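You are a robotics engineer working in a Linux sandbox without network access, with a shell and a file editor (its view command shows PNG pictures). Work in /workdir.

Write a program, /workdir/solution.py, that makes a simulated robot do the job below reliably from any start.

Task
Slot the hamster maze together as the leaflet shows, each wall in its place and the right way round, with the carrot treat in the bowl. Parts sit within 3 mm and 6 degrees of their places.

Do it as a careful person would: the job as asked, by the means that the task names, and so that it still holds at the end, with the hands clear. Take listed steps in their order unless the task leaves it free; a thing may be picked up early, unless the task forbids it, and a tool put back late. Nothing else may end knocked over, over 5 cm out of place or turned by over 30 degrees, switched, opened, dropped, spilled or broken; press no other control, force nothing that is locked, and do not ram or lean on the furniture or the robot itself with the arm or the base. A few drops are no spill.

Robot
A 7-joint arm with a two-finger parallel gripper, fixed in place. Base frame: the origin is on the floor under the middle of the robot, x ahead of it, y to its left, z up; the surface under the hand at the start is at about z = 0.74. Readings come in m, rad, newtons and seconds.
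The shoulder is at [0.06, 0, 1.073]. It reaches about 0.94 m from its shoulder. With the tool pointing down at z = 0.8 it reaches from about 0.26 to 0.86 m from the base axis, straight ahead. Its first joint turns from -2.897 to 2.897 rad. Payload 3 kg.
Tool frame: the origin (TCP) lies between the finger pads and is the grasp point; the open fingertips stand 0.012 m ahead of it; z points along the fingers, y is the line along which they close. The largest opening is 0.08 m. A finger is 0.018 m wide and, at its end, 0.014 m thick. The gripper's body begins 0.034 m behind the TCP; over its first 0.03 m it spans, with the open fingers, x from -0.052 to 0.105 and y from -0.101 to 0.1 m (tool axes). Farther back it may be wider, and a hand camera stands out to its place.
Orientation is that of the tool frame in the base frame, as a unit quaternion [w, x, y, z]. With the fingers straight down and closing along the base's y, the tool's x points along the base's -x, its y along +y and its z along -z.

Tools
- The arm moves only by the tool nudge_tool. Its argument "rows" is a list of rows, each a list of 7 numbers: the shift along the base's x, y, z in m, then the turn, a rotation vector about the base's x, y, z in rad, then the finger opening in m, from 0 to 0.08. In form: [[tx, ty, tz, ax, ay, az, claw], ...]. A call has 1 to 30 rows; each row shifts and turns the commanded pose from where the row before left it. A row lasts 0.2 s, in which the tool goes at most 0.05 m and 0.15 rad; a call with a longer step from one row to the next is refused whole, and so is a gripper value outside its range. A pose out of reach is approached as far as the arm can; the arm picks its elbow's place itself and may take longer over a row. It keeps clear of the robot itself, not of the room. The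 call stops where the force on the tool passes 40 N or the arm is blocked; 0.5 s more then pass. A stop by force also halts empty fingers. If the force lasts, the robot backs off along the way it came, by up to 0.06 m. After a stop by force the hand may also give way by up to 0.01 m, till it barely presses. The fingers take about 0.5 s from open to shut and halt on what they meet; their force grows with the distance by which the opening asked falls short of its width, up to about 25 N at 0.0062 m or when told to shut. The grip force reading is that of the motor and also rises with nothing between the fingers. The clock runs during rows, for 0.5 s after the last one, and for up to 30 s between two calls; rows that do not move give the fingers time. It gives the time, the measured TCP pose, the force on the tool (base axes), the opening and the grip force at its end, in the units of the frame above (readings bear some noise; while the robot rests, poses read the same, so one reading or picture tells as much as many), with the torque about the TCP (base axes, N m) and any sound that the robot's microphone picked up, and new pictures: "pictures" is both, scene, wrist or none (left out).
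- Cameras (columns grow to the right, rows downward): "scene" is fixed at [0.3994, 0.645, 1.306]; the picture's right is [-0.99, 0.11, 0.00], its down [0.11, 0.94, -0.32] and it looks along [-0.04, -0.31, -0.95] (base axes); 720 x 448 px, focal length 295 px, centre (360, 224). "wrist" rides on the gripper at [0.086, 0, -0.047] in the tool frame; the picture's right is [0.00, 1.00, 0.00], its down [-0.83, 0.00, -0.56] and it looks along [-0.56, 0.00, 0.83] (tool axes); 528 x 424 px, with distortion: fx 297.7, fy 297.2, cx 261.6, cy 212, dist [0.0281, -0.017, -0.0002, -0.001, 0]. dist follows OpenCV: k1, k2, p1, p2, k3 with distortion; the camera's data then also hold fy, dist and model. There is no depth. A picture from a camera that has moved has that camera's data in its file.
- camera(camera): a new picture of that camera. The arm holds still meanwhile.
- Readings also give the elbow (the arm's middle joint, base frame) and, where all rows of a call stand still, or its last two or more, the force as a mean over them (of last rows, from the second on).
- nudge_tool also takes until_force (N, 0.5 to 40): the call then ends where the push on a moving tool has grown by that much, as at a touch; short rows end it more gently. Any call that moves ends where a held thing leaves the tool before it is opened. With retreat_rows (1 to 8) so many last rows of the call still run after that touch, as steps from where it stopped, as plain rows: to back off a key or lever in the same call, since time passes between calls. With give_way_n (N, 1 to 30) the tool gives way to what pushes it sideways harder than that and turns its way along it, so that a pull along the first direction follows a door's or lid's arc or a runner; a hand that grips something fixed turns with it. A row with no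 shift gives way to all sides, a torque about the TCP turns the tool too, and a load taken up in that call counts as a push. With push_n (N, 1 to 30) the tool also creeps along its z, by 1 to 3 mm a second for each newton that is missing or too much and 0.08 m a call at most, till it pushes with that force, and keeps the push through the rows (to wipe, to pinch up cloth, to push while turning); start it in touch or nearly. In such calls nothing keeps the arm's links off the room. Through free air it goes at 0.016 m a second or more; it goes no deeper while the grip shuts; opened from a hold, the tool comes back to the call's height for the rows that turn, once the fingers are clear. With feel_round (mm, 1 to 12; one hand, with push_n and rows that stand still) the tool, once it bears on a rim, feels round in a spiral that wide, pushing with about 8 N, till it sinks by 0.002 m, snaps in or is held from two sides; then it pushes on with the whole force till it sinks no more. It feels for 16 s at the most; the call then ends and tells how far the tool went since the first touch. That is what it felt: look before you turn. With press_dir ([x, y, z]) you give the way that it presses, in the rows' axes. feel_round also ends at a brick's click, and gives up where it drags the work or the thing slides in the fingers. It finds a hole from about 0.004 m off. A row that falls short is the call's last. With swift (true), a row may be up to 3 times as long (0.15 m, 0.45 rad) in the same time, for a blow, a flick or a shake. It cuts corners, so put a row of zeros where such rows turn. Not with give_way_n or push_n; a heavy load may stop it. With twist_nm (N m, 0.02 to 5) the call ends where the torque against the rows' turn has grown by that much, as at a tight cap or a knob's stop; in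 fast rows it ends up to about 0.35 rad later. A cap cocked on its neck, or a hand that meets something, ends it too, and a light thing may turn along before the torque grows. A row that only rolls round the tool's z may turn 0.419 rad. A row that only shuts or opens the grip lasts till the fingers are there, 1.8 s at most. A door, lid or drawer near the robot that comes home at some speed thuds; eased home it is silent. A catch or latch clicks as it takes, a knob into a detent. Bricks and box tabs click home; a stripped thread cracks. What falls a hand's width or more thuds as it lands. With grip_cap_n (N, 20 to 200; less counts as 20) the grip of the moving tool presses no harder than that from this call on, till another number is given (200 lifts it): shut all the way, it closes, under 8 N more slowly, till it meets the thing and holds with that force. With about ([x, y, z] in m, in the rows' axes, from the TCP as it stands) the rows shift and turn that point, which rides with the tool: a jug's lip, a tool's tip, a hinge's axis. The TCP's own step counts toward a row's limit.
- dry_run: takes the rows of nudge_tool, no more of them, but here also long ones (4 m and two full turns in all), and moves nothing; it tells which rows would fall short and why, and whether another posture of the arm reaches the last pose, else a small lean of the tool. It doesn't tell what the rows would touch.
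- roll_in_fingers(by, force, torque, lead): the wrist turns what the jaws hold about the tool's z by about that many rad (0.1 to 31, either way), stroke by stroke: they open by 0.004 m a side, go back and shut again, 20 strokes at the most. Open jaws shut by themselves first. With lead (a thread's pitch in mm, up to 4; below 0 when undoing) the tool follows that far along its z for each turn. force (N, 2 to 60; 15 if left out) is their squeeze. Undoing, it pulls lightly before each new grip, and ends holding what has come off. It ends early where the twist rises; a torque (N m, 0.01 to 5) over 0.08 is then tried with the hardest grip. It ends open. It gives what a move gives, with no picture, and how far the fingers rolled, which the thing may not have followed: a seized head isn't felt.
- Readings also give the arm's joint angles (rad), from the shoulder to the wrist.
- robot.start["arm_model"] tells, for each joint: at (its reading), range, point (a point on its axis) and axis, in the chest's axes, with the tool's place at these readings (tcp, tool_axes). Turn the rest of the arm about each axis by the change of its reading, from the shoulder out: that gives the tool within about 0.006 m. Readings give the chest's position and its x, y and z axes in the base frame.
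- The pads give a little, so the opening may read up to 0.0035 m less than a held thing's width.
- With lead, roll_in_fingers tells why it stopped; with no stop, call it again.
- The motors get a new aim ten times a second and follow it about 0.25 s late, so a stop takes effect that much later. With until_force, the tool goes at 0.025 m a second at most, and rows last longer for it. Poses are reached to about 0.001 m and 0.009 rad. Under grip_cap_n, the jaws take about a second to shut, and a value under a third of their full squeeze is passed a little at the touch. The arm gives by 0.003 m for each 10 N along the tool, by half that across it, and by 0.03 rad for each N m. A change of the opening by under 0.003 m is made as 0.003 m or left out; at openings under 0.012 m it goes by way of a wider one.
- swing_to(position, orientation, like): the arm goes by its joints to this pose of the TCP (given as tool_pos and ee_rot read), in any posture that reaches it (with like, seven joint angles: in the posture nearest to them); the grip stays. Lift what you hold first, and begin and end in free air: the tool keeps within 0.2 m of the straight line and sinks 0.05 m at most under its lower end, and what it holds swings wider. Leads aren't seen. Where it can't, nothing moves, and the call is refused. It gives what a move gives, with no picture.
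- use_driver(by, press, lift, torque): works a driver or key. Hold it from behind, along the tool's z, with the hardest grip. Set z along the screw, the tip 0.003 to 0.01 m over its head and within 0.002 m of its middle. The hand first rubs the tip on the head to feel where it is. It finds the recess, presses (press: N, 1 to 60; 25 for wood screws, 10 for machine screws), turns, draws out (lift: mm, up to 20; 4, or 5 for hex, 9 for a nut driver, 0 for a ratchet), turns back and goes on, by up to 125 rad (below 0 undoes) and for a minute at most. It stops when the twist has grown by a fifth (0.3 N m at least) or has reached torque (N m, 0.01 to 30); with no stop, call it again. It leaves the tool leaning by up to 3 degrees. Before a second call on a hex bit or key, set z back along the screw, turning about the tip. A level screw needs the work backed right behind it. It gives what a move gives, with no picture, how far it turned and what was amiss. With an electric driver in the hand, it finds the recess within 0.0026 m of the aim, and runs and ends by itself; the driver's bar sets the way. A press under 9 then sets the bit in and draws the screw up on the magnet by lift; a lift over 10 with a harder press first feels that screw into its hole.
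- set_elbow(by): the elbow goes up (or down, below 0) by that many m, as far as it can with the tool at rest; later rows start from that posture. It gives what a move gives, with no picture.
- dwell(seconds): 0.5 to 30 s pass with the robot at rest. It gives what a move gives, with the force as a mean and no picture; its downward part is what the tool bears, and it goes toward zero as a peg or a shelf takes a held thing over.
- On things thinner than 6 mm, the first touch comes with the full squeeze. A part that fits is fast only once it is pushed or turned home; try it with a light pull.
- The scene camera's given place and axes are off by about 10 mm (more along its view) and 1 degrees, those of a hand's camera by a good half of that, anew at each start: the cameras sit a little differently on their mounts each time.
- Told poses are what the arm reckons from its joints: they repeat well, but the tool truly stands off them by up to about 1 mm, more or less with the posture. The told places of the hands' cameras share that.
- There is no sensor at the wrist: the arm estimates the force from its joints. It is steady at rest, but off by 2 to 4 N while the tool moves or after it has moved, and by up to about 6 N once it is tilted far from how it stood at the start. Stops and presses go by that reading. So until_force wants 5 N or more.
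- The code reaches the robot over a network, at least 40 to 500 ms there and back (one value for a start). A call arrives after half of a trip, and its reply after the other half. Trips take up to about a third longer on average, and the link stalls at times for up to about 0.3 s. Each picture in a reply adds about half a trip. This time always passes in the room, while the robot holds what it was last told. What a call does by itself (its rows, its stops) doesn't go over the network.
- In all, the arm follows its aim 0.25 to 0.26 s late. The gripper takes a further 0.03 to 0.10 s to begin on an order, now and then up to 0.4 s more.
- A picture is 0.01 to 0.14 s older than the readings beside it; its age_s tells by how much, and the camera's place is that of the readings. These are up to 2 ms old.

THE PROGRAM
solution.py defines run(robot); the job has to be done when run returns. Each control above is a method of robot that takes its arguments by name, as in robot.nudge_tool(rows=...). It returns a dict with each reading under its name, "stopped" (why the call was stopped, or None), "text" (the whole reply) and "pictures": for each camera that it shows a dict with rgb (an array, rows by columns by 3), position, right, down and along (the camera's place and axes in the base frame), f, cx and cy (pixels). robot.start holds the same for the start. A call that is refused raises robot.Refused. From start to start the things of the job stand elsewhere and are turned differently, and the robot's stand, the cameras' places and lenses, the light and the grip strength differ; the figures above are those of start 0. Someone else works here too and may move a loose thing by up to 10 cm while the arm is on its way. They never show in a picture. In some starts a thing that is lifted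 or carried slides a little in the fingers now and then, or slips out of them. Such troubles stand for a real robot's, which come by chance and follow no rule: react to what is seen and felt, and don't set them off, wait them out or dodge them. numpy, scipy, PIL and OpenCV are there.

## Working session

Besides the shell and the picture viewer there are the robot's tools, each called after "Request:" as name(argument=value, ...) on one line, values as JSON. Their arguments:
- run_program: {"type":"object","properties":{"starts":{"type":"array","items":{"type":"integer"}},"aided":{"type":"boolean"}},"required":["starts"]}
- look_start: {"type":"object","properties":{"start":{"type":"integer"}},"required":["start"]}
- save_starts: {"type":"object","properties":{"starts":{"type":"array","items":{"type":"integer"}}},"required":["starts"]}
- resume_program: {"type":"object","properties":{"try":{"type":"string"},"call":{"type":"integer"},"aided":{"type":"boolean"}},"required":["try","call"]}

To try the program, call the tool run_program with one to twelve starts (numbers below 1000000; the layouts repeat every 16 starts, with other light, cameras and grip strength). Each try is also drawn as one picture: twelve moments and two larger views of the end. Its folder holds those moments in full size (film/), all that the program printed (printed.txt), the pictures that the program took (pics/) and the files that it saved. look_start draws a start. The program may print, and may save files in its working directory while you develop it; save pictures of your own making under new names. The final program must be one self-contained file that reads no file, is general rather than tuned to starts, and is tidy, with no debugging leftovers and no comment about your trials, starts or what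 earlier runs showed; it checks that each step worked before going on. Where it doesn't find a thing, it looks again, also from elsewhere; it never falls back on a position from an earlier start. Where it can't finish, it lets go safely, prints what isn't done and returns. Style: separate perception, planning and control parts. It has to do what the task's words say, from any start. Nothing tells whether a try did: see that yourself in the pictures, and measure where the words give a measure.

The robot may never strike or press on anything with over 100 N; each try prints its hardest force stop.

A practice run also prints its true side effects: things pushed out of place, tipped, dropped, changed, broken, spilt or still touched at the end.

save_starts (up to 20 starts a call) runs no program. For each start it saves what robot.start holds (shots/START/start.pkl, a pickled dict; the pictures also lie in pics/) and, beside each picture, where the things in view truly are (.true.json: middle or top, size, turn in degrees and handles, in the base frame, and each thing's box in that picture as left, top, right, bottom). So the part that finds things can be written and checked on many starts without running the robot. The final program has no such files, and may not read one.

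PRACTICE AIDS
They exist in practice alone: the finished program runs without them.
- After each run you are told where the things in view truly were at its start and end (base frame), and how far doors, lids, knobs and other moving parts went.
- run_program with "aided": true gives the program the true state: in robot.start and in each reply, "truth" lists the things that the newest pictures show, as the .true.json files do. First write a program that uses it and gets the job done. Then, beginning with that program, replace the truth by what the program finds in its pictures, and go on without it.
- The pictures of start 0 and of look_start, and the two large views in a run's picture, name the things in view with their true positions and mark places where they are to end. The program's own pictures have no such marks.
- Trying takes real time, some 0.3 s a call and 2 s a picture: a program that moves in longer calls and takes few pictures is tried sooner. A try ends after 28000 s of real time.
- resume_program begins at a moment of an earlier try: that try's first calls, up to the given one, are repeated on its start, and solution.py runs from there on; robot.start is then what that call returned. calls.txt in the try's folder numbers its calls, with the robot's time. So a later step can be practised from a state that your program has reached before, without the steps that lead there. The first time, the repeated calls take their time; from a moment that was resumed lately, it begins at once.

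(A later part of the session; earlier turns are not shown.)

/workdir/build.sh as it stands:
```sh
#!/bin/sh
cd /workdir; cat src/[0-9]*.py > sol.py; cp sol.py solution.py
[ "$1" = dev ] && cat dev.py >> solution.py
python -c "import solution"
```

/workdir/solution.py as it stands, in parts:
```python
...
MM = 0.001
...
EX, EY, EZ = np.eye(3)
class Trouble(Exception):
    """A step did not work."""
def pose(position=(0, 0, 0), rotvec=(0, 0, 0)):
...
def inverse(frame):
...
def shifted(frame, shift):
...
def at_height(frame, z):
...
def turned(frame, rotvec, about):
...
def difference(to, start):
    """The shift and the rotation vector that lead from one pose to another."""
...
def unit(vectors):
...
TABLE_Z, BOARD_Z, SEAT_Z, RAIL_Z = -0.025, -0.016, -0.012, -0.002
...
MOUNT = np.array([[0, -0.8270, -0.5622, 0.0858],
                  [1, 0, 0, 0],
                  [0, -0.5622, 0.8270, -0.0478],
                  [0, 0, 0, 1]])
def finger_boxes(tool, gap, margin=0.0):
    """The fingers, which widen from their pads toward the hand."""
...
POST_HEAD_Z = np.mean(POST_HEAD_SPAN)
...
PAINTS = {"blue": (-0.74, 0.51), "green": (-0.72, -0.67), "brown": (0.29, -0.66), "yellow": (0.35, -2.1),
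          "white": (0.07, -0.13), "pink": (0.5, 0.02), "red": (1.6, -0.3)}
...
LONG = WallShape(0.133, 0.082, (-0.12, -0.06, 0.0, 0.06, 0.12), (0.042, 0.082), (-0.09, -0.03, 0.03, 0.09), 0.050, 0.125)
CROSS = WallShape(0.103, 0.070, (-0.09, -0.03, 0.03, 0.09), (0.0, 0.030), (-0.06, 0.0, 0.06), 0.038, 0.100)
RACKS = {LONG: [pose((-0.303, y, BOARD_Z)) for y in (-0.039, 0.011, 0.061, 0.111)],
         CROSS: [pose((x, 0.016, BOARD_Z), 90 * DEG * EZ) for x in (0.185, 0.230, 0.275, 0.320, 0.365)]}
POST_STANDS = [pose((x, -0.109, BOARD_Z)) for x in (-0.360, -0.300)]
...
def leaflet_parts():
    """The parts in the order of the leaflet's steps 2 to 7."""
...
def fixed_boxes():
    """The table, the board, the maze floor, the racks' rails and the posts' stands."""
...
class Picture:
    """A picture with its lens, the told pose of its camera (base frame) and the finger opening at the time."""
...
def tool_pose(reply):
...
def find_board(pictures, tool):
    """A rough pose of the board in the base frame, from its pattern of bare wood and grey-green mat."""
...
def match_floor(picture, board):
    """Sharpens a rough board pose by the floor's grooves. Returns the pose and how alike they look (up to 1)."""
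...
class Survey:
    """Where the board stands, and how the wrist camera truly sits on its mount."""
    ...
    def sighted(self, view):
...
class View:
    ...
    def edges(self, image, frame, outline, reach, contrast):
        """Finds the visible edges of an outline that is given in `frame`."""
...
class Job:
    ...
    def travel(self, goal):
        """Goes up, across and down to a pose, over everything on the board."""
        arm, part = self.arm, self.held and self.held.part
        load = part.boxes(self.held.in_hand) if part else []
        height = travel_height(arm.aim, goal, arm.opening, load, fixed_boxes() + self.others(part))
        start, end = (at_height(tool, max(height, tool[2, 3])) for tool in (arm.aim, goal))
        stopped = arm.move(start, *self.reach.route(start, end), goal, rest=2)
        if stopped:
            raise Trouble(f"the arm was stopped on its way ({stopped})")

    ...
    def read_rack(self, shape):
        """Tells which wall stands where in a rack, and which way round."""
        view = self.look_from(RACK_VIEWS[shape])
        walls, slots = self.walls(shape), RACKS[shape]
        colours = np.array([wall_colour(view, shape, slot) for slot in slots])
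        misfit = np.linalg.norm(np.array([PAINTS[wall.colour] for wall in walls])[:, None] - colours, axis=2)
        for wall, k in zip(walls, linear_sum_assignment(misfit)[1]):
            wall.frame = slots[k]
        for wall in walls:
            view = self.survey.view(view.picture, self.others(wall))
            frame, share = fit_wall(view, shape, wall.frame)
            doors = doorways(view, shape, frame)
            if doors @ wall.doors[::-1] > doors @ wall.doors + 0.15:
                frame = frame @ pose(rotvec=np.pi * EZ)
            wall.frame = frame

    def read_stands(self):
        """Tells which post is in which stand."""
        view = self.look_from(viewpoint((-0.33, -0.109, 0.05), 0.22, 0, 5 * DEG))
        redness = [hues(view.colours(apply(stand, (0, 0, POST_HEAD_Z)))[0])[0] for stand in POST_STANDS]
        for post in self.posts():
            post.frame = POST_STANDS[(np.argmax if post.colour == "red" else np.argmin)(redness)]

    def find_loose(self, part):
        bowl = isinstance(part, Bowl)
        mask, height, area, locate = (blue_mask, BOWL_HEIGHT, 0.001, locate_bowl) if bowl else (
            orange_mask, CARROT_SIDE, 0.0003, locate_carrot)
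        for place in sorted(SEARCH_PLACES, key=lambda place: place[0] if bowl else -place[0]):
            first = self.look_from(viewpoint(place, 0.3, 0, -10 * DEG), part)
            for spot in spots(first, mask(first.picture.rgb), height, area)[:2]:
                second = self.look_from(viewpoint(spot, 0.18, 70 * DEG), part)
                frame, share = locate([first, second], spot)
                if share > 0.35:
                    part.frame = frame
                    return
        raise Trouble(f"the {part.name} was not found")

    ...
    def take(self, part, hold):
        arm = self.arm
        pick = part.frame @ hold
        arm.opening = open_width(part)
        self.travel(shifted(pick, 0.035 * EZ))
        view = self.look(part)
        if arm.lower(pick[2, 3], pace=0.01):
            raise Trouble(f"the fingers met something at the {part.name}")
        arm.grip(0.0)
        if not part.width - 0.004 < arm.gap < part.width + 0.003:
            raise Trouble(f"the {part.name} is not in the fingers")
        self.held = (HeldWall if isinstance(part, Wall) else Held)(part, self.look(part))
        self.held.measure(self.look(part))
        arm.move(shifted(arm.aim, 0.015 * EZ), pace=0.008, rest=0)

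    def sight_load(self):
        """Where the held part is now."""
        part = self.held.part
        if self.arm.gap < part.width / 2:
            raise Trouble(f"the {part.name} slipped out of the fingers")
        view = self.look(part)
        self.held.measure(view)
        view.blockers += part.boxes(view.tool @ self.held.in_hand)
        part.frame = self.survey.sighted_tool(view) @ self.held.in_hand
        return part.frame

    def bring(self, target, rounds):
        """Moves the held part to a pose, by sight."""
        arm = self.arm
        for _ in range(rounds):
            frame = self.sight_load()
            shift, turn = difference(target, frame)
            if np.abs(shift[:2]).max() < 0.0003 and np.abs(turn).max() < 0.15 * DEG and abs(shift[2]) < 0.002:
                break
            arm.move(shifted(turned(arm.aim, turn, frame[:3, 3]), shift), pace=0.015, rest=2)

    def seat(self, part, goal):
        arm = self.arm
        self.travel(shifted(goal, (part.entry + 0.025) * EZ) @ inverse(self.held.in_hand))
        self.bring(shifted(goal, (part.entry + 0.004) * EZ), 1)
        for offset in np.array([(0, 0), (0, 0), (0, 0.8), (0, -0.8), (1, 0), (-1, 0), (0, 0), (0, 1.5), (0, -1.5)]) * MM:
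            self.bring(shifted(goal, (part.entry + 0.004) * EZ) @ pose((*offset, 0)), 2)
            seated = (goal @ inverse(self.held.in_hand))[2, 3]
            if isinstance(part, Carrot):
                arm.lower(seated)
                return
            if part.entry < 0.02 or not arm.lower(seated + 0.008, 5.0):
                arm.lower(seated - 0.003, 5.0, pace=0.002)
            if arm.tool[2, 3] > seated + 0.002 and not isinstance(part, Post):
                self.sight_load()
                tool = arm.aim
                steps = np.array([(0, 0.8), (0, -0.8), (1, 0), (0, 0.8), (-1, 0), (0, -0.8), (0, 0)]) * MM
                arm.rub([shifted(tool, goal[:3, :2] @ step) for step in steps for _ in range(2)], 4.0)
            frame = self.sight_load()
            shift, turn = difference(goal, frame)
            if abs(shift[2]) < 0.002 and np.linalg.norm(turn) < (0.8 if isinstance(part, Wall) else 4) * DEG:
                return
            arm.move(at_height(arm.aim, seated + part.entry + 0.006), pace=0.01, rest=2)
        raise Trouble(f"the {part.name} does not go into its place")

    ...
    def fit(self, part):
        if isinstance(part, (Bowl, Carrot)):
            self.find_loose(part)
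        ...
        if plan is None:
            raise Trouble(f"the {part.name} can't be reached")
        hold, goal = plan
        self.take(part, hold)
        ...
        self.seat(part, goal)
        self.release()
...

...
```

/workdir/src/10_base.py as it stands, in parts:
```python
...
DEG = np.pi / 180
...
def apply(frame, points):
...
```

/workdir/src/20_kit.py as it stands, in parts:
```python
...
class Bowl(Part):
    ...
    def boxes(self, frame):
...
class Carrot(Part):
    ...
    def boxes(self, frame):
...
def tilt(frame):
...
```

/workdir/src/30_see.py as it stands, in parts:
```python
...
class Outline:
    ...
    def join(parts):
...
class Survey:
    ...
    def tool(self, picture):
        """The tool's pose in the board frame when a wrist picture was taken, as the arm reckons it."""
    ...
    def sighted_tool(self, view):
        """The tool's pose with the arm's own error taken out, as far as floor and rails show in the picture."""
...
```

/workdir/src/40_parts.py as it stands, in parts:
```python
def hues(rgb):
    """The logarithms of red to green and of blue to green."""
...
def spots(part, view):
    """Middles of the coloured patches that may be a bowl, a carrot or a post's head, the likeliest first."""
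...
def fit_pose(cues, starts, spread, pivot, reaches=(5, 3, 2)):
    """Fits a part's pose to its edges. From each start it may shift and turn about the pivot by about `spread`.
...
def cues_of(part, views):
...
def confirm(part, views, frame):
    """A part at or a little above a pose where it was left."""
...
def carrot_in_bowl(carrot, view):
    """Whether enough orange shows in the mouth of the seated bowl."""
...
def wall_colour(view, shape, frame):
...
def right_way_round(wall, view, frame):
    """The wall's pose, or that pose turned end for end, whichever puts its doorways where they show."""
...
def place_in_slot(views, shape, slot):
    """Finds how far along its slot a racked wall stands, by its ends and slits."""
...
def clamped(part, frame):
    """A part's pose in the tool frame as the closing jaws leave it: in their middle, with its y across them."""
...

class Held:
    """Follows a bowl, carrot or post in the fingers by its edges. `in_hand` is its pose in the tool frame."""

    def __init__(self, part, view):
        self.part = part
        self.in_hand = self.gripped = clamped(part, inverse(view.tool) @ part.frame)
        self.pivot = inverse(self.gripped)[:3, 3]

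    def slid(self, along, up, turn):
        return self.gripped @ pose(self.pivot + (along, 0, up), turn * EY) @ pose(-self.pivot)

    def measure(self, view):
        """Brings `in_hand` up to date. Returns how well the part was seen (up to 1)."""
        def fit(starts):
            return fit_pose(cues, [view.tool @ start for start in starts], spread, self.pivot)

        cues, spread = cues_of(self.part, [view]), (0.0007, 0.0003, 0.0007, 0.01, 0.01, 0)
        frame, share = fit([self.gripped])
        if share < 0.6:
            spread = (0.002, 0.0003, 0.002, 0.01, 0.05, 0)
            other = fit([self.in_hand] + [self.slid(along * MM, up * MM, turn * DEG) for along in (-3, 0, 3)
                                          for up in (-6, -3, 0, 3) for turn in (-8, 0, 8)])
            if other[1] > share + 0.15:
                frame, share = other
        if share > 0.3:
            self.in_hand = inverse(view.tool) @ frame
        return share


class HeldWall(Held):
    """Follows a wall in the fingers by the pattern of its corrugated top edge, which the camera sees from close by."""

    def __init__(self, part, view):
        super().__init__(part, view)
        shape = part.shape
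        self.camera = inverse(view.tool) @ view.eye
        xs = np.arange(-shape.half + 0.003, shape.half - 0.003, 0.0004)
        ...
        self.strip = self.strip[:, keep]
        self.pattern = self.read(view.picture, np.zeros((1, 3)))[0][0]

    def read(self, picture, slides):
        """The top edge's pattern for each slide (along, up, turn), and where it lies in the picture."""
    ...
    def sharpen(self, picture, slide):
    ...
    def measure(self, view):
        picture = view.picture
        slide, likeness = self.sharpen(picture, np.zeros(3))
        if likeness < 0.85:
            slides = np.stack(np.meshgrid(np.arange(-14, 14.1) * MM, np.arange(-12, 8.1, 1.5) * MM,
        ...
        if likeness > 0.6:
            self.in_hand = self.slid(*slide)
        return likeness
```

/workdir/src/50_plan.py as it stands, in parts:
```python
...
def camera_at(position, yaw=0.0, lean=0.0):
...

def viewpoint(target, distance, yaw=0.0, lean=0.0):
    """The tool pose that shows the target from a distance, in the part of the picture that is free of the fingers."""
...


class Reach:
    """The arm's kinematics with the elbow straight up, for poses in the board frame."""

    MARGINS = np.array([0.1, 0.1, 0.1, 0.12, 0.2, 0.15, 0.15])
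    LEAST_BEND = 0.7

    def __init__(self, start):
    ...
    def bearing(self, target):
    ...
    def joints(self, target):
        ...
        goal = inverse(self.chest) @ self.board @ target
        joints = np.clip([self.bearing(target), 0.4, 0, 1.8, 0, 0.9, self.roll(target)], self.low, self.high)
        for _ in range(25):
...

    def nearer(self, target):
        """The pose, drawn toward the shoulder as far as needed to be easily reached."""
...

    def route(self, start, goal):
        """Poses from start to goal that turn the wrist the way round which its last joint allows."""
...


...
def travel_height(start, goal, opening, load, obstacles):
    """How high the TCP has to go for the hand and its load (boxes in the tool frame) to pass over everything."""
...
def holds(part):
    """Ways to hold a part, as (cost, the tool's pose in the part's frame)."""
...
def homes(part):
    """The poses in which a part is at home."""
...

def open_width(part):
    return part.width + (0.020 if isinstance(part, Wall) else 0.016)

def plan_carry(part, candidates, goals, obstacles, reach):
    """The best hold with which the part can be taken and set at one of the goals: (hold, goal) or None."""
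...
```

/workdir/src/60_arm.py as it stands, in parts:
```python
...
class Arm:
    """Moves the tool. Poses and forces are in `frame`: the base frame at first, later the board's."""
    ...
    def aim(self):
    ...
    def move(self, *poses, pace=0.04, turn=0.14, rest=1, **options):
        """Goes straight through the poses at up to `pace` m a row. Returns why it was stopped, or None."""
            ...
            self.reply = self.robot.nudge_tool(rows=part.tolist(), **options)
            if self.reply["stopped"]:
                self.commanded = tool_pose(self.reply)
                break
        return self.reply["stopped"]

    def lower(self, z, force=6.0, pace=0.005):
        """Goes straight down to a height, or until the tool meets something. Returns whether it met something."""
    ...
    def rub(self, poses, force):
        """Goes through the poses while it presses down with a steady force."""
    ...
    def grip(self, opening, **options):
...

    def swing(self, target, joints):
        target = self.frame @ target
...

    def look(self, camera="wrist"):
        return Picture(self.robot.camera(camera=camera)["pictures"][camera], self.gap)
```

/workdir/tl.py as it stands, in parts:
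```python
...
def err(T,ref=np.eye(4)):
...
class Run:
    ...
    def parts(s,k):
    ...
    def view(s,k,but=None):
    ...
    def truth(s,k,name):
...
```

```bash
cd /workdir && python - <<'E'
def sub(path, old, new, count=1):
    s=open(path).read(); assert old in s, (path, old[:60]); open(path,'w').write(s.replace(old,new,count))
P='src/40_parts.py'
sub(P,"        self.pattern = self.read(view.picture, np.zeros((1, 3)))[0][0]\n","        self.slide = np.zeros(3)\n        self.pattern = self.read(view.picture, self.slide[None])[0][0]\n")
sub(P,'''        slide, likeness = self.sharpen(picture, np.zeros(3))
        if likeness < 0.85:''','''        slide, likeness = self.sharpen(picture, self.slide)
        if likeness < 0.92:''')
sub(P,"            self.in_hand = self.slid(*slide)","            self.slide, self.in_hand = slide, self.slid(*slide)")
E
./build.sh; cat > t_held.py <<'E'
from tl import *
from multiprocessing import Pool
def one(s):
    R=Run(f'010_start{s}'); out=[]
    for nm,idx,tn in (('bowl',0,'treat bowl'),('carrot',1,'carrot'),('red post',11,'red marker'),('green post',12,'green marker')):
        ks=[k for k,e in enumerate(R.log) if e['held'] and nm==e['held'][0]]
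        if not ks: continue
        k=ks[0]; P=R.parts(k-2)[idx]; line=f'{s} {nm:10s}'
        if idx<2:
            t=time.time(); f,sh=(locate_bowl,locate_carrot)[idx](P,[R.view(k-4,idx),R.view(k-3,idx)],apply(P.frame,P.middle)+.002)
            line+=f' loc {sh:.2f} {apply(f,P.middle)*1000-R.truth(k,tn)[0]["c"]} {tilt(f)/DEG:.0f} {time.time()-t:.0f}s'; P.frame=f
        H=Held(P,R.view(k-1,idx))
        for kk in ks[:3]:
            v=R.view(kk,idx); t=time.time(); sh=H.measure(v); v.blockers+=P.boxes(v.tool@H.in_hand)
            f=R.sv.sighted_tool(v)@H.in_hand; tr=R.truth(kk,tn)
            line+=f' | {sh:.2f} {np.round(err(H.in_hand,H.gripped)[[0,2,4]],1)}'+(f' e{np.round(apply(f,P.middle)*1000-tr[0]["c"],1)}' if tr and kk==ks[2] else '')
        out.append(line)
    return '\n'.join(out)
print('\n'.join(Pool(8).map(one,range(1,9))))
E
nproc; time OMP_NUM_THREADS=1 python t_held.py
```

```text
2
1 bowl       loc 0.76 [0.99 1.33 0.35] 0 14s | 0.65 [ 1.  -0.4 -0.2] | 0.56 [ 1.6 -0.6 -0.7] | 0.69 [ 1.4 -0.5 -0.5] e[0.7 0.3 0.5]
1 carrot     loc 0.59 [1.62 0.35 0.73] 0 1s | 0.89 [-3.7  2.  14.3] | 0.85 [ 2.6 -2.6  9. ] | 0.74 [ 2.1 -2.8  1.2] e[ 1.   2.9 -1.7]
1 red post   | 0.77 [ 1.6  0.3 -0.3] | 0.75 [0.7 0.4 0.1] | 0.81 [0.5 0.4 0.2] e[1.3 0.3 0.1]
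1 green post | 0.76 [ 1.6  0.  -0.5] | 0.85 [0.6 0.1 0. ] | 0.74 [ 0.3 -0.1  0.3] e[1.3 0.2 0.3]
2 carrot     loc 0.64 [-0.66 -0.61 -0.15] 0 3s | 0.73 [ 4.7 -3.7 -9.1] | 0.77 [ 4.6 -2.9  9.7] | 0.80 [ 8.7 -6.3 -9.8] e[-10.2   0.3  -4.2]
2 red post   | 0.61 [0.  0.1 0.1] | 0.69 [-0.2  0.3  0. ] | 0.65 [-1.   0.5  0.3] e[-0.6 -0.4 -0.5]
2 green post | 0.52 [-0.5  0.4  0.3] | 0.74 [0.  0.2 0.1] | 0.67 [ 0.8  0.3 -0.3] e[-1.  -0.2  0.1]
3 bowl       loc 0.58 [-0.03 -0.33  0.73] 28 12s | 0.51 [ 0.2 -0.4  0.1] | 0.47 [ 0.6 -0.6  0. ] | 0.58 [ 0.2 -0.3  0.2] e[ 0.2  0.2 -0.6]
3 carrot     loc 0.57 [ 0.35 -0.79 -0.72] 0 0s | 0.85 [-2.4  1.9  7.2] | 0.76 [ 3.  -0.8  2.7] | 0.62 [ 7.2 -2.6 -5.3] e[ 7.4 -0.9 -3.4]
3 red post   | 0.57 [-0.  -0.   0.5] | 0.59 [ 0.1  0.6 -0. ] | 0.62 [-1.1  0.6  0.6] e[ 0.3 -0.4  0.4]
3 green post | 0.71 [ 8.4  1.2 -4.2] | 0.65 [0.7 0.6 0. ] | 0.50 [-0.9  0.7  0.8] e[ 0.1  0.3 -0.7]
4 bowl       loc 0.84 [-1.22 -0.55  1.27] 0 13s | 0.78 [ 1.1 -0.2 -0.6] | 0.69 [ 1.3 -0.3 -0.7] | 0.72 [ 1.  -0.1 -0.8] e[-0.2  0.3  1.3]
4 carrot     loc 0.93 [-1.23 -1.95  5.37] 24 1s | 0.00 [0. 0. 0.] | 0.89 [-1.5 -4.1  7.4] | 0.95 [-2.6 -1.3  4.1] e[ 1.9 -1.1  4.3]
4 red post   | 0.75 [ 0.9  0.  -0.4] | 0.78 [ 0.1  0.  -0. ] | 0.75 [ 0.7 -0.1 -0.2] e[0.1 0.2 1.1]
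4 green post | 0.79 [ 0.7 -0.1 -0.4] | 0.88 [ 0.2 -0.2 -0.1] | 0.75 [ 0.1 -0.1 -0.1] e[-0.4 -0.5  1.9]
5 bowl       loc 0.71 [ 0.   -0.72  0.66] 19 13s | 0.74 [ 1.3 -0.1 -2.1] | 0.54 [ 1.9 -0.3 -2.3] | 0.57 [ 2.2 -0.7 -1.9] e[ 0.  -0.3 -0.6]
5 carrot     loc 0.67 [-0.32  1.19 -0.51] 0 1s | 0.91 [-2.7  1.8 12.7] | 0.79 [ 5.1 -3.   3.6] | 0.84 [-1.9  1.2 10.8] e[ 2.1 -1.5  1.1]
5 red post   | 0.65 [ 0.2  0.  -0.1] | 0.87 [ 0.7 -0.  -0.3] | 0.82 [-0.2  0.3 -0.1] e[ 0.  -2.1  1.2]
5 green post | 0.63 [0.1 0.  0.1] | 0.85 [0.3 0.9 0.2] | 0.70 [ 0.1 -0.1  0.1] e[-0.6  0.2 -1.3]
6 bowl       loc 0.73 [-0.26 -0.71  0.6 ] 18 13s | 0.82 [ 0.7  0.  -0.9] | 0.63 [ 1.  -0.1 -1.1] | 0.62 [ 1.1 -0.2 -1. ] e[-0.9  0.9  0.5]
6 carrot     loc 0.61 [ 0.45 -0.63  0.42] 0 2s | 0.98 [-2.8  1.6 12.9] | 0.89 [ 4.5 -2.9  5.2] | 0.88 [-2.8  1.6 13. ] e[ 0.6 -3.8  2. ]
6 red post   | 0.64 [ 1.6  0.2 -0.5] | 0.73 [ 0.4  0.7 -0.2] | 0.71 [ 0.2  0.5 -0.1] e[-0.  -0.4  1.3]
6 green post | 0.71 [ 1.4  0.2 -0.4] | 0.82 [ 0.7  0.3 -0.1] | 0.78 [ 0.7  0.3 -0.2] e[-0.2 -0.1  0.5]
7 bowl       loc 0.81 [ 0.39  0.14 -0.11] 0 15s | 0.58 [ 1.1  0.2 -0.1] | 0.80 [-0.4  0.4 -0.1] | 0.77 [-0.4  0.4 -0.1] e[ 0.1 -0.   1.5]
7 carrot     loc 0.68 [ 1.17 -0.77  0.99] 0 1s | 0.92 [-0.6 -0.2  8.1] | 0.98 [ 2.7 -2.3  5.2] | 0.87 [-2.6  1.2 12.4] e[ 0.3 -2.9  2.1]
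7 red post   | 0.62 [ 1.2  0.6 -0.3] | 0.78 [ 1.   0.6 -0.3] | 0.76 [ 1.1  0.8 -0.4] e[0.6 0.2 1.4]
7 green post | 0.69 [ 1.2  0.6 -0.4] | 0.82 [ 0.6  0.6 -0.1] | 0.82 [0.4 0.6 0. ] e[0.4 0.4 1.3]
8 bowl       loc 0.82 [-0.76  0.76  0.42] 0 15s | 0.60 [ 0.8  0.1 -0.8] | 0.63 [ 1.1 -0.1 -0.9] | 0.67 [ 1.  -0.  -0.8] e[-1.2  1.1  0.1]
8 carrot     loc 0.73 [0.45 0.67 1.13] 0 1s | 0.80 [ 5.3 -5.  -8.4] | 0.85 [ 4.5 -3.6  5.9] | 0.74 [ 4.8 -4.5 -8. ] e[-0.1  5.7 -1.9]
8 red post   | 0.77 [-0.5  0.3  0.3] | 0.76 [-0.   0.5 -0.1] | 0.75 [-0.8  0.5  0.3] e[-0.1  0.   0.5]
8 green post | 0.79 [-0.3  0.3  0.2] | 0.82 [0.  0.3 0. ] | 0.77 [-0.1  0.3  0.1] e[-0.4  0.7  1.3]
real	0m38.465s
user	1m8.629s
sys	0m0.610s
```

```bash
cd /workdir && python - <<'E'
def sub(path, old, new, count=1):
    s=open(path).read(); assert old in s, (path, old[:60]); open(path,'w').write(s.replace(old,new,count))
P='src/40_parts.py'
s=open(P).read(); a=s.index('class Held:'); b=s.index('class HeldWall')
s=s[:a]+'''class Held:
    """A part in the fingers. `in_hand` is its pose in the tool frame."""

    def __init__(self, part, view):
        self.part = part
        self.in_hand = self.gripped = clamped(part, inverse(view.tool) @ part.frame)
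        self.pivot = inverse(self.gripped)[:3, 3]

    def slid(self, along, up, turn):
        return self.gripped @ pose(self.pivot + (along, 0, up), turn * EY) @ pose(-self.pivot)

    def measure(self, view):
        """Brings `in_hand` up to date. Returns how well the part was seen (up to 1)."""
        return 1.0


class HeldRound(Held):
    """Follows a bowl or a post in the fingers by its edges."""

    def measure(self, view):
        def fit(starts, spread):
            return fit_pose(cues, [view.tool @ start for start in starts], spread, self.pivot)

        cues = cues_of(self.part, [view])
        turns = np.arange(-9, 10, 3) if isinstance(self.part, Post) else (-8, 0, 8)
        frame, share = fit([self.gripped], (0.0007, 0.0003, 0.0007, 0.01, 0.01, 0))
        moved = fit([self.in_hand] + [self.slid(0, up * MM, turn * DEG) for up in (-9, -6, -3, 0, 3) for turn in turns],
                    (0.0015, 0.0003, 0.0015, 0.01, 0.03, 0))
        if moved[1] > share + 0.1:
            frame, share = moved
        if share > 0.3:
            self.in_hand = inverse(view.tool) @ frame
        return share


'''+s[b:]
s+='''

def follow(part, view):
    """Begins to follow a part that has just been gripped. The pads hide the carrot, so its grip is trusted."""
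    return {Wall: HeldWall, Carrot: Held}.get(type(part), HeldRound)(part, view)
'''
open(P,'w').write(s)

L='src/50_plan.py'
s=open(L).read(); a=s.index('    def nearer'); b=s.index('    def route')
s=s[:a]+'''    def easy(self, target):
        """The pose, moved toward the middle of the arm's range as far as needed to be easily reached, or None."""
        shoulder = apply(inverse(self.board) @ self.chest, self.points[0])
        outward = (target[:3, 3] - shoulder) * (1, 1, 0)
        way = unit(outward) * np.sign(self.MIDDLE - np.linalg.norm(outward))
        for distance in np.arange(0, 0.16, 0.015):
            joints = self.joints(shifted(target, distance * way))
            if joints is not None and joints[3] > 1.0:
                return shifted(target, distance * way)
        return None

'''+s[b:]
s=s.replace("    LEAST_BEND = 0.7\n","    LEAST_BEND, NEAREST, MIDDLE = 0.7, 0.26, 0.5\n")
s=s.replace('''        joints = np.clip([self.bearing(target)''','''        if np.linalg.norm(goal[:2, 3]) < self.NEAREST:
            return None
        joints = np.clip([self.bearing(target)''')
s=s.replace('''def open_width(part):''','''def at_home(part):
    shift, turn = min((difference(home, part.frame) for home in homes(part)), key=lambda step: np.linalg.norm(step[1]))
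    return (np.abs(shift[:2]).max() < 0.004 and abs(shift[2]) < 0.0025 and np.linalg.norm(turn) < 10 * DEG
            and not (isinstance(part, Wall) and abs(part.frame[2, 0]) > 1.0 * DEG))


def open_width(part):''')
s=s.replace('''def viewpoint(target, distance, yaw=0.0, lean=0.0):''','''def yaw_of(tool):
    return np.arctan2(-tool[1, 1], -tool[0, 1])


def viewpoint(target, distance, yaw=0.0, lean=0.0):''')
open(L,'w').write(s)

A='src/60_arm.py'
sub(A,'''            if self.reply["stopped"]:
                self.commanded = tool_pose(self.reply)
                break
        return self.reply["stopped"]
''','''            stopped = self.reply["stopped"] or ("out of reach" if "out of reach" in self.reply["text"] else None)
            if stopped:
                self.commanded = tool_pose(self.reply)
                if "left the tool" in stopped:
                    raise Trouble("it slipped out of the fingers")
                return stopped
        return None
''')
s=open(A).read(); a=s.index('    def swing'); b=s.index('    def look')
s=s[:a]+'''    def raise_elbow(self):
        """Brings the elbow back up if it has wandered to one side."""
        if abs(self.joints[2]) > 0.5:
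            self.reply = self.robot.set_elbow(by=0.2)

'''+s[b:]
open(A,'w').write(s)
E
cat > src/70_job.py <<'E'
# ----------------------------------------------------------------------------------------------
# The job
# ----------------------------------------------------------------------------------------------

FLOOR_VIEWS = [viewpoint((0, -0.02, 0), 0.30, 0, -10 * DEG), viewpoint((0.11, -0.04, 0), 0.27, 0, -25 * DEG),
               viewpoint((-0.11, -0.04, 0), 0.27, 0, -25 * DEG), viewpoint((0, -0.02, 0), 0.22, 90 * DEG),
               viewpoint((0, -0.02, 0), 0.22, -45 * DEG)]
RACK_VIEWS = {LONG: camera_at((-0.303, -0.09, 0.235)), CROSS: camera_at((0.14, 0.0, 0.195), -90 * DEG)}
SEARCH_PLACES = np.array([(x, y, BOARD_Z) for y in (-0.15, 0.05) for x in (-0.22, 0.17, 0.0, -0.42, 0.38)])
ATTEMPTS = 8


class Job:
    def __init__(self, robot):
        self.start = robot.start
        self.arm, self.reach = Arm(robot), Reach(robot.start)
        self.parts = leaflet_parts()
        self.survey = self.held = None
        self.done, self.disturbed = [], False
        for kind, frames in ((self.walls(LONG), RACKS[LONG]), (self.walls(CROSS), RACKS[CROSS]), (self.posts(), POST_STANDS)):
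            for part, frame in zip(kind, frames):
                part.frame = part.rest = frame

    def walls(self, shape):
        return [part for part in self.parts if isinstance(part, Wall) and part.shape is shape]

    def posts(self):
        return [part for part in self.parts if isinstance(part, Post)]

    def others(self, part=None):
        return [box for other in self.parts if other is not part and other.frame is not None
                for box in other.boxes(other.frame)]

    # Getting about

    def travel(self, goal):
        """Goes up, across and down to a pose, over everything on the board."""
        arm, part = self.arm, self.held and self.held.part
        load = part.boxes(self.held.in_hand) if part else []
        height = travel_height(arm.aim, goal, arm.opening, load, fixed_boxes() + self.others(part))
        start, end = (at_height(tool, max(height, tool[2, 3])) for tool in (arm.aim, goal))
        stopped = arm.move(start, *self.reach.route(start, end), goal, rest=2)
        if stopped:
            raise Trouble(f"the arm was stopped on its way ({stopped})")
        arm.raise_elbow()

    def go_to_look(self, tools):
        """Goes to the first of these poses that can be reached, or near it."""
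        for tool in tools:
            tool = self.reach.easy(at_height(tool, max(tool[2, 3], travel_height(tool, tool, 0.08, [], self.others()))))
            if tool is not None:
                return self.travel(tool)
        raise Trouble("a place to look from is out of reach")

    def look(self, part=None):
        return self.survey.sighted(self.survey.view(self.arm.look(), self.others(part)))

    def look_at(self, point, distance, yaw, part=None, aside=0.0):
        """A view of a point, with the wrist near a given yaw and the camera that far to one side."""
        self.go_to_look(viewpoint(point, distance, yaw + turn * DEG) @ pose(aside * EY) for turn in (0, 30, -30, 60, -60, 180))
        return self.look(part)

    def look_twice(self, part, point, yaw):
        distance, aside = (0.22, 0.07) if isinstance(part, Wall) else (0.17, 0.05)
        return [self.look_at(point, distance, yaw, part, side * aside) for side in (-1, 1)]

    # Finding things

    def set_board(self, board):
        self.arm.frame = self.reach.board = board

    def find_maze_floor(self):
        arm = self.arm
        self.set_board(find_board([Picture(self.start["pictures"][name], arm.gap) for name in ("scene", "wrist")], arm.tool))
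        pictures = []
        for tool in FLOOR_VIEWS:
            self.go_to_look([tool, FLOOR_VIEWS[0]])
            pictures.append(arm.look())
            if len(pictures) == 1:
                board, likeness = match_floor(pictures[0], arm.frame)
                self.set_board(board)
        self.survey = Survey(pictures, arm.frame, self.others())
        self.set_board(self.survey.board)

    def read_rack(self, shape):
        """Tells which wall stands where in a rack, and which way round."""
        self.go_to_look([RACK_VIEWS[shape]])
        view = self.look()
        walls, slots = self.walls(shape), RACKS[shape]
        colours = np.array([wall_colour(view, shape, slot) for slot in slots])
        misfit = np.linalg.norm(np.array([PAINTS[wall.colour] for wall in walls])[:, None] - colours, axis=2)
        for wall, k in zip(walls, linear_sum_assignment(misfit)[1]):
            wall.frame = slots[k]
        for wall in walls:
            view.blockers = self.others(wall) + finger_boxes(view.tool, view.picture.gap, 0.001)
            frame, share = place_in_slot([view], shape, wall.frame)
            wall.frame = wall.rest = right_way_round(wall, view, frame)

    def read_stands(self):
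        """Tells which post is in which stand."""
        view = self.look_at(np.mean([stand[:3, 3] for stand in POST_STANDS], axis=0) + 0.066 * EZ, 0.22, 0.0)
        redness = [hues(view.colours(apply(stand, POST_HEAD_Z * EZ))[0])[0] for stand in POST_STANDS]
        for post in self.posts():
            post.frame = post.rest = POST_STANDS[(np.argmax if post.colour == "red" else np.argmin)(redness)]

    def find_small(self, part, near):
        """Looks for a bowl, a carrot or a fallen post, first near a point and then all over the board."""
        locate = {Bowl: locate_bowl, Carrot: locate_carrot, Post: locate_post}[type(part)]
        for place in sorted(SEARCH_PLACES, key=lambda place: np.linalg.norm(place - near)):
            first = self.look_at(place, 0.3, 0.0, part)
            for spot in spots(part, first)[:3]:
                frame, share = locate(part, [first, self.look_at(spot, 0.18, 60 * DEG, part)], spot)
                if share > 0.4:
                    return frame
        return None

    def find_wall(self, wall, near):
        return None

    def find(self, part):
        """Finds a part again, beginning where it was last seen."""
        last, part.frame = part.frame, None
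        if last is None:
            near = SEARCH_PLACES[int(isinstance(part, Carrot))]
        else:
            near = apply(last, part.middle)
        part.frame = self.find_wall(part, near) if isinstance(part, Wall) else self.find_small(part, near)
        if part.frame is None:
            raise Trouble(f"the {part.name} was not found")

    def check(self, part):
        """Looks whether a part is where it was left, and notes its pose. Returns whether it is."""
        yaw = yaw_of(self.arm.aim)
        if isinstance(part, Carrot):
            return carrot_in_bowl(part, self.look_at(part.home[:3, 3], 0.16, yaw, part))
        frame, share = confirm(part, self.look_twice(part, apply(part.frame, part.middle), yaw), part.frame)
        if share > 0.3:
            part.frame = frame
        return share > 0.3

    # Moving a part

    def take(self, part, hold):
        arm = self.arm
        arm.opening = open_width(part)
        self.travel(shifted(part.frame @ hold, 0.035 * EZ))
        if not isinstance(part, Wall):
            view = self.survey.view(arm.look(), self.others(part))
            frame, share = fit_pose(cues_of(part, [view]), [part.frame], (0.002, 0.002, 0.0003, 0, 0, 0), part.middle)
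            if share < 0.35:
                raise Trouble(f"the {part.name} is no longer where it was")
            part.frame = frame
            arm.move(shifted(frame @ hold, 0.030 * EZ), rest=0)
        if arm.lower((part.frame @ hold)[2, 3], pace=0.01):
            raise Trouble(f"the fingers met something at the {part.name}")
        arm.grip(0.0)
        if not part.width - 0.004 < arm.gap < part.width + 0.003:
            raise Trouble(f"the {part.name} is not in the fingers")
        self.held = follow(part, self.survey.view(arm.look(), []))
        arm.move(shifted(arm.aim, 0.015 * EZ), pace=0.008, rest=0)

    def sight_load(self):
        """Where the held part is now."""
        part = self.held.part
        if self.arm.gap < part.width / 2:
            raise Trouble("it slipped out of the fingers")
        view = self.survey.view(self.arm.look(), self.others(part))
        self.held.measure(view)
        view.blockers += part.boxes(view.tool @ self.held.in_hand)
        part.frame = self.survey.sighted_tool(view) @ self.held.in_hand
        return part.frame

    def bring(self, target, rounds):
        """Moves the held part to a pose, by sight."""
        arm = self.arm
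        for _ in range(rounds):
            frame = self.sight_load()
            shift, turn = difference(target, frame)
            if np.abs(shift[:2]).max() < 0.0003 and np.abs(turn).max() < 0.15 * DEG and abs(shift[2]) < 0.002:
                break
            arm.move(shifted(turned(arm.aim, turn, frame[:3, 3]), shift), pace=0.015, rest=2)

    def work_in(self, goal, toward):
        """Rubs the held part to and fro on the rim of its place, under a light push, so that it drops in."""
        tool, middle = self.arm.aim, goal[:3, 3]
        steps = [(0, 1.5, 0), (0.5, -1.5, 0), (1, 0, 0.5), (1, 0, -0.5), (1, 1, 0), (1, -1, 0), (1, 0, 0)]
        if not isinstance(self.held.part, Wall):
            toward, steps = 1.5 * MM, [(0, 1.5, 0), (1, 0, 0), (0, -1.5, 0), (-1, 0, 0), (0, 1, 0), (0, 0, 0)]
        poses = [shifted(turned(tool, yaw * DEG * EZ, middle), goal[:3, :2] @ (along * toward, across * MM))
                 for along, across, yaw in steps]
        self.arm.rub(poses, 4.0)

    def seat(self, goal, entry):
        """Sets the held part into a place that it enters from above by `entry`."""
        arm, part = self.arm, self.held.part
        hover, bias = shifted(goal, (entry + 0.004) * EZ), 0.0
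        self.travel(shifted(hover, 0.02 * EZ) @ inverse(self.held.in_hand))
        self.bring(hover, 1)
        for offset in np.array([(0, 0), (0, 0), (0, 0.7), (0, -0.7), (1, 0), (-1, 0), (0, 1.4), (0, -1.4)]) * MM:
            self.bring(hover @ pose((offset[0] + bias, offset[1], 0)), 2)
            seated = (goal @ inverse(self.held.in_hand))[2, 3]
            if isinstance(part, Carrot):
                arm.lower(seated)
                return
            if entry < 0.02 or not arm.lower(seated + 0.008, 5.0):
                arm.lower(seated - 0.004, 5.0, pace=0.002)
            if isinstance(part, Wall):
                pitch = (inverse(goal) @ self.sight_load())[0, 2]
                if abs(pitch) > 0.5 * DEG or part.frame[2, 3] > goal[2, 3] + 0.002:
                    toward = np.sign(pitch) * (abs(pitch) > 0.4 * DEG)
                    bias += toward * 0.7 * MM
                    self.work_in(goal, toward * 0.004)
                    pitch = (inverse(goal) @ self.sight_load())[0, 2]
                if abs(pitch) < 0.8 * DEG and part.frame[2, 3] < goal[2, 3] + 0.0025:
                    return
            else:
                if isinstance(part, Bowl) and arm.tool[2, 3] > seated + 0.003:
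                    self.work_in(goal, 0.0)
                if arm.tool[2, 3] < seated + entry / 2:
                    return
            arm.move(at_height(arm.aim, seated + entry + 0.006), pace=0.01, rest=2)
        raise Trouble(f"the {part.name} does not go into its place")

    def release(self):
        arm, part = self.arm, self.held.part
        self.held = None
        arm.grip(part.width + 0.008)
        arm.move(shifted(arm.aim, 0.03 * EZ), pace=0.01, rest=0)

    def carry_home(self, part):
        plan = plan_carry(part, holds(part), homes(part), fixed_boxes() + self.others(part), self.reach)
        if plan is None:
            raise Trouble(f"the {part.name} can't be reached")
        hold, goal = plan
        self.take(part, hold)
        goal = min(homes(part), key=lambda home: np.linalg.norm(difference(home @ inverse(self.held.in_hand), goal @ hold)[1]))
        self.seat(goal, part.entry)
        self.release()
        part.frame = goal

    def let_go(self):
        """Frees the hand after a mishap."""
        arm = self.arm
        if self.held:
            self.held.part.frame = arm.tool @ self.held.in_hand
        self.held = None
        arm.grip(min(arm.gap + 0.012, 0.08))
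        arm.move(at_height(arm.aim, max(arm.aim[2, 3], 0.16)))

    def fit(self, part):
        known = part.frame is not None
        for _ in range(ATTEMPTS):
            try:
                if not known:
                    self.find(part)
                if at_home(part):
                    return True
                self.carry_home(part)
                known = self.check(part)
            except Trouble as trouble:
                print(f"{part.name}: {trouble}")
                self.let_go()
                known, self.disturbed = False, True
                if part.frame is None:
                    break
        return False

    def prepare(self):
        self.find_maze_floor()
        for shape in (CROSS, LONG):
            self.read_rack(shape)
        self.read_stands()

    def build(self):
        self.prepare()
        for part in self.parts:
            if part not in self.done and self.fit(part):
                self.done.append(part)
        self.go_to_look(FLOOR_VIEWS)


def run(robot):
    job = Job(robot)
    try:
        job.build()
    except Trouble as trouble:
        print(trouble)
    for part in job.parts:
        if part not in job.done:
            print(f"Not done: the {part.name} is not in its place.")
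E
cat > dev.py <<'E'


# ---- development log (not part of the final program)
import pickle as _pickle, time as _time, base64 as _b64, traceback as _tb
np.set_printoptions(precision=1, suppress=True, linewidth=190)
_STATE = {}; _RESUME = None; _LOG = []; _JOB = [None]; _N = [0]; _TXT = []; _TRUTH = {}; _SUM = []
_print = print
def _log(*a): _TXT.append(' '.join(str(x) for x in a))
def print(*a): _log('>>', *a); _print(f'#{_N[0]}', *a)
def _r(T, ref=None):
    d, r = difference(T, np.eye(4) if ref is None else ref); return f"{d*1000} {r/DEG}"
def _truth(part):
    arm = _JOB[0].arm; reply = arm.robot.last
    c = [t for t in reply.get('truth') or [] if all(w in t['name'] for w in part.name.split()) and 'centre' in t]
    if not c or part.frame is None: return ''
    ref = apply(part.frame, part.middle)
    t = min(c, key=lambda t: np.linalg.norm(apply(inverse(arm.frame), t['centre']) - ref))
    return f"TRUE c{apply(inverse(arm.frame), t['centre'])*1000} yaw {t['yaw']-np.arctan2(arm.frame[1,0],arm.frame[0,0])/DEG:.0f} tilt {t['tilt']} z{(np.array(t['foot_top_z'])-.765)*1000}"
def _p(part, frame=None):
    frame = part.frame if frame is None else frame
    if frame is None: return 'None'
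    return f"c{apply(frame, part.middle)*1000} yaw {np.arctan2(frame[1,0],frame[0,0])/DEG:.1f} roll {np.arctan2(frame[2,1],frame[2,2])/DEG:.1f} pitch {-np.arcsin(frame[2,0])/DEG:.1f}"
class _Robot:
    def __init__(self, robot):
        self._r = robot; self.start = robot.start; self.last = {}; self.Refused = robot.Refused
        if _RESUME: self.start = {**_pickle.loads(_b64.b64decode(_RESUME))['start'], **robot.start}
    def __getattr__(self, name):
        f = getattr(self._r, name)
        def call(**k):
            job = _JOB[0]
            _STATE[_N[0]] = dict(frames=[(p.frame, p.rest, p in job.done) for p in job.parts], held=job.held is not None)
            rep = f(**k); _N[0] += 1
            if name == 'camera':
                self.last = rep
                d = {c: {**p, 'rgb': cv2.imencode('.png', np.asarray(p['rgb'], np.uint8))[1]} for c, p in rep['pictures'].items()}
                _LOG.append(dict(n=_N[0], pictures=d, truth=rep.get('truth'), gap=job.arm.gap, held=job.held and (job.held.part.name, job.held.in_hand), frames=[(p.name, p.frame) for p in job.parts]))
            elif name != 'dry_run':
                A = job.arm; T = inverse(A.frame) @ tool_pose(rep)
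                extra = [l[:100] for l in rep['text'].split('\n') if 'sound' in l or 'hear' in l or 'reach' in l]
                _log(f"   #{_N[0]} {name[:5]} t{rep['clock']:.0f} at{T[:3,3]*1000} off{_r(T, A.aim)} F{A.frame[:3,:3].T@rep['contact_force']} gap {rep['finger_gap']*1000:.1f} q3 {rep['joint angles'][2]:.2f}", (rep['stopped'] or '').replace('the force on the tool changed by as much as was asked; the commanded pose is now the measured one','TOUCH').replace('stopped in ','')[:50], *extra)
            return rep
        return call
def _wrap(cls, name, after=None, before=None):
    f = cls[name] if isinstance(cls, dict) else getattr(cls, name)
    def g(self, *a, **k):
        if before: before(self, *a, **k)
        r = f(self, *a, **k)
        if after: after(self, r, *a, **k)
        return r
    if isinstance(cls, dict): cls[name] = g
    else: setattr(cls, name, g)
def _after_measure(self, r, view): _log(f"  pic{len(_LOG)-1} measure {r:.2f} slid {_r(self.in_hand, self.gripped)}")
_wrap(HeldRound, 'measure', _after_measure); _wrap(HeldWall, 'measure', _after_measure)
_wrap(Job, 'sight_load', lambda self, r: _log('  sight', _p(self.held.part), _truth(self.held.part)))
def _before_fit(self, part): _log(f'== {part.name} (call {_N[0]})'); _SUM.append(_N[0])
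_wrap(Job, 'fit', before=_before_fit)
_wrap(Job, 'take', before=lambda self, part, hold: _log(f" take {_p(part)} hold {hold[:3,3]*1000} lean {np.arcsin(-hold[2,0])/DEG:.0f}", _truth(part)))
_wrap(Job, 'find', lambda self, r, part: _log(f" found pic{len(_LOG)-1} {_p(part)}", _truth(part)))
_wrap(globals(), 'confirm', lambda part, r, *a: _log(f" confirm pic{len(_LOG)-1} {part.name} {r[1]:.2f} {_p(part, r[0])}", _truth(part)))
for _f in ('locate_bowl', 'locate_carrot', 'locate_post'):
    _wrap(globals(), _f, lambda part, r, *a: _log(f" locate pic{len(_LOG)-1} {r[1]:.2f} {_p(part, r[0])}"))
_wrap(globals(), 'carrot_in_bowl', lambda part, r, *a: _log(f" carrot in bowl pic{len(_LOG)-1} {r}", _truth(part)))
_wrap(Job, 'find_maze_floor', lambda self, r: _log('board', _r(self.survey.board), 'quality', round(self.survey.quality, 2), 'mount', _r(self.survey.mount, MOUNT)))
_wrap(Job, 'read_rack', lambda self, r, shape: _log('rack', [(w.colour, np.round(w.frame[:2, 3] * 1000, 1).tolist(), round(np.arctan2(w.frame[1,0], w.frame[0,0]) / DEG)) for w in self.walls(shape)]))
def _init(self, r, robot):
    _JOB[0] = self
    if _RESUME:
        st = _pickle.loads(_b64.b64decode(_RESUME)); _N[0] = st['call']
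        self.survey = Survey.__new__(Survey); self.survey.__dict__.update(st['survey']); self.set_board(self.survey.board)
        for p, (f, rest, d) in zip(self.parts, st['frames']):
            p.frame, p.rest = f, rest
            if d: self.done.append(p)
        self.prepare = lambda: None
_wrap(Job, '__init__', _init)
_run = run
def run(robot):
    t0 = _time.time()
    try: _run(_Robot(robot))
    except Exception: print(_tb.format_exc()[-700:])
    finally:
        sv = _JOB[0].survey
        _pickle.dump(dict(start={k: _JOB[0].start[k] for k in ('arm_model', 'chest position')}, log=_LOG, state=_STATE, survey=sv and dict(board=sv.board, mount=sv.mount, edge_bias=sv.edge_bias)), open('log.pkl', 'wb'))
        open('log.txt', 'w').write('\n'.join(_TXT) + '\n')
        _print('calls', np.diff(_SUM + [_N[0]]).tolist(), 'pics', len(_LOG), 'real', round(_time.time() - t0))
E
cat > dev_look.py <<'E'
def _look_round(self, wall, near):
    for d, yaw in (((0,0,0), 0), ((.07,0,0), 0), ((-.07,0,0), 0), ((0,0,0), 90), ((0,0,0), -90)):
        try: self.look_at(near * (1,1,0) + d, .28, yaw * DEG, wall)
        except Trouble as t: _log(t)
    return None
Job.find_wall = _look_round
E
sed -i 's/min(k for k in L\[.state.\] if k>call)/call/' mkres.py; ./build.sh dev; cat dev_look.py >> solution.py; python -c "import solution" && cat t_plan.py | head -30
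```

```text
from tl import *
for i in map(int,sys.argv[1:]):
    s=pickle.load(open(f'shots/{i}/start.pkl','rb')); B=trueboard(i); R=Reach(s); R.board=B
    T=[t for c in('scene','wrist') for j in (i,i+16) for f in glob.glob(f'shots/{j}/pics/000_{c}.true.json') for t in json.load(open(f))['things']]
    parts=leaflet_parts(); by=-45 if LAY[i%16][2]==-45 else -90
    t=[t for t in T if 'bowl' in t['name']][0]; parts[0].frame=pose(apply(inverse(B),t['centre']),t['tilt']*DEG*EX)@pose((0,0,-.013))
    t=[t for t in T if 'carrot' in t['name']][0]; parts[1].frame=pose(apply(inverse(B),t['centre'])+EZ*.0005,(t['yaw']-by)*DEG*EZ)
    for p,f in zip(parts[2:],[RACKS[LONG][k] for k in(0,2,1,3)]+[RACKS[CROSS][k] for k in (0,3,1,4,2)]+POST_STANDS[::-1]): p.frame=f
    out=[]
    t0=time.time()
    for p in parts:
        ob=fixed_boxes()+[b for q in parts if q is not p for b in q.boxes(q.frame)]
        r=plan_carry(p,holds(p),homes(p),ob,R)
        if r is None: out.append(p.name[:5]+':NONE')
        else:
            k=p.frame@r[0]; g=r[1]@r[0]; yaw=lambda k:round(np.arctan2(-k[1,1],-k[0,1])/DEG)
            out.append(f'{p.name[:3]}:y{yaw(k)}>{yaw(g)} l{round(np.arcsin(-r[0][2,0])/DEG)}'+(f' o{round(r[0][0,3]*1000)}' if isinstance(p,Wall) else ''))
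        p.frame=p.home
    print(i,' | '.join(out),round(time.time()-t0,1))
```

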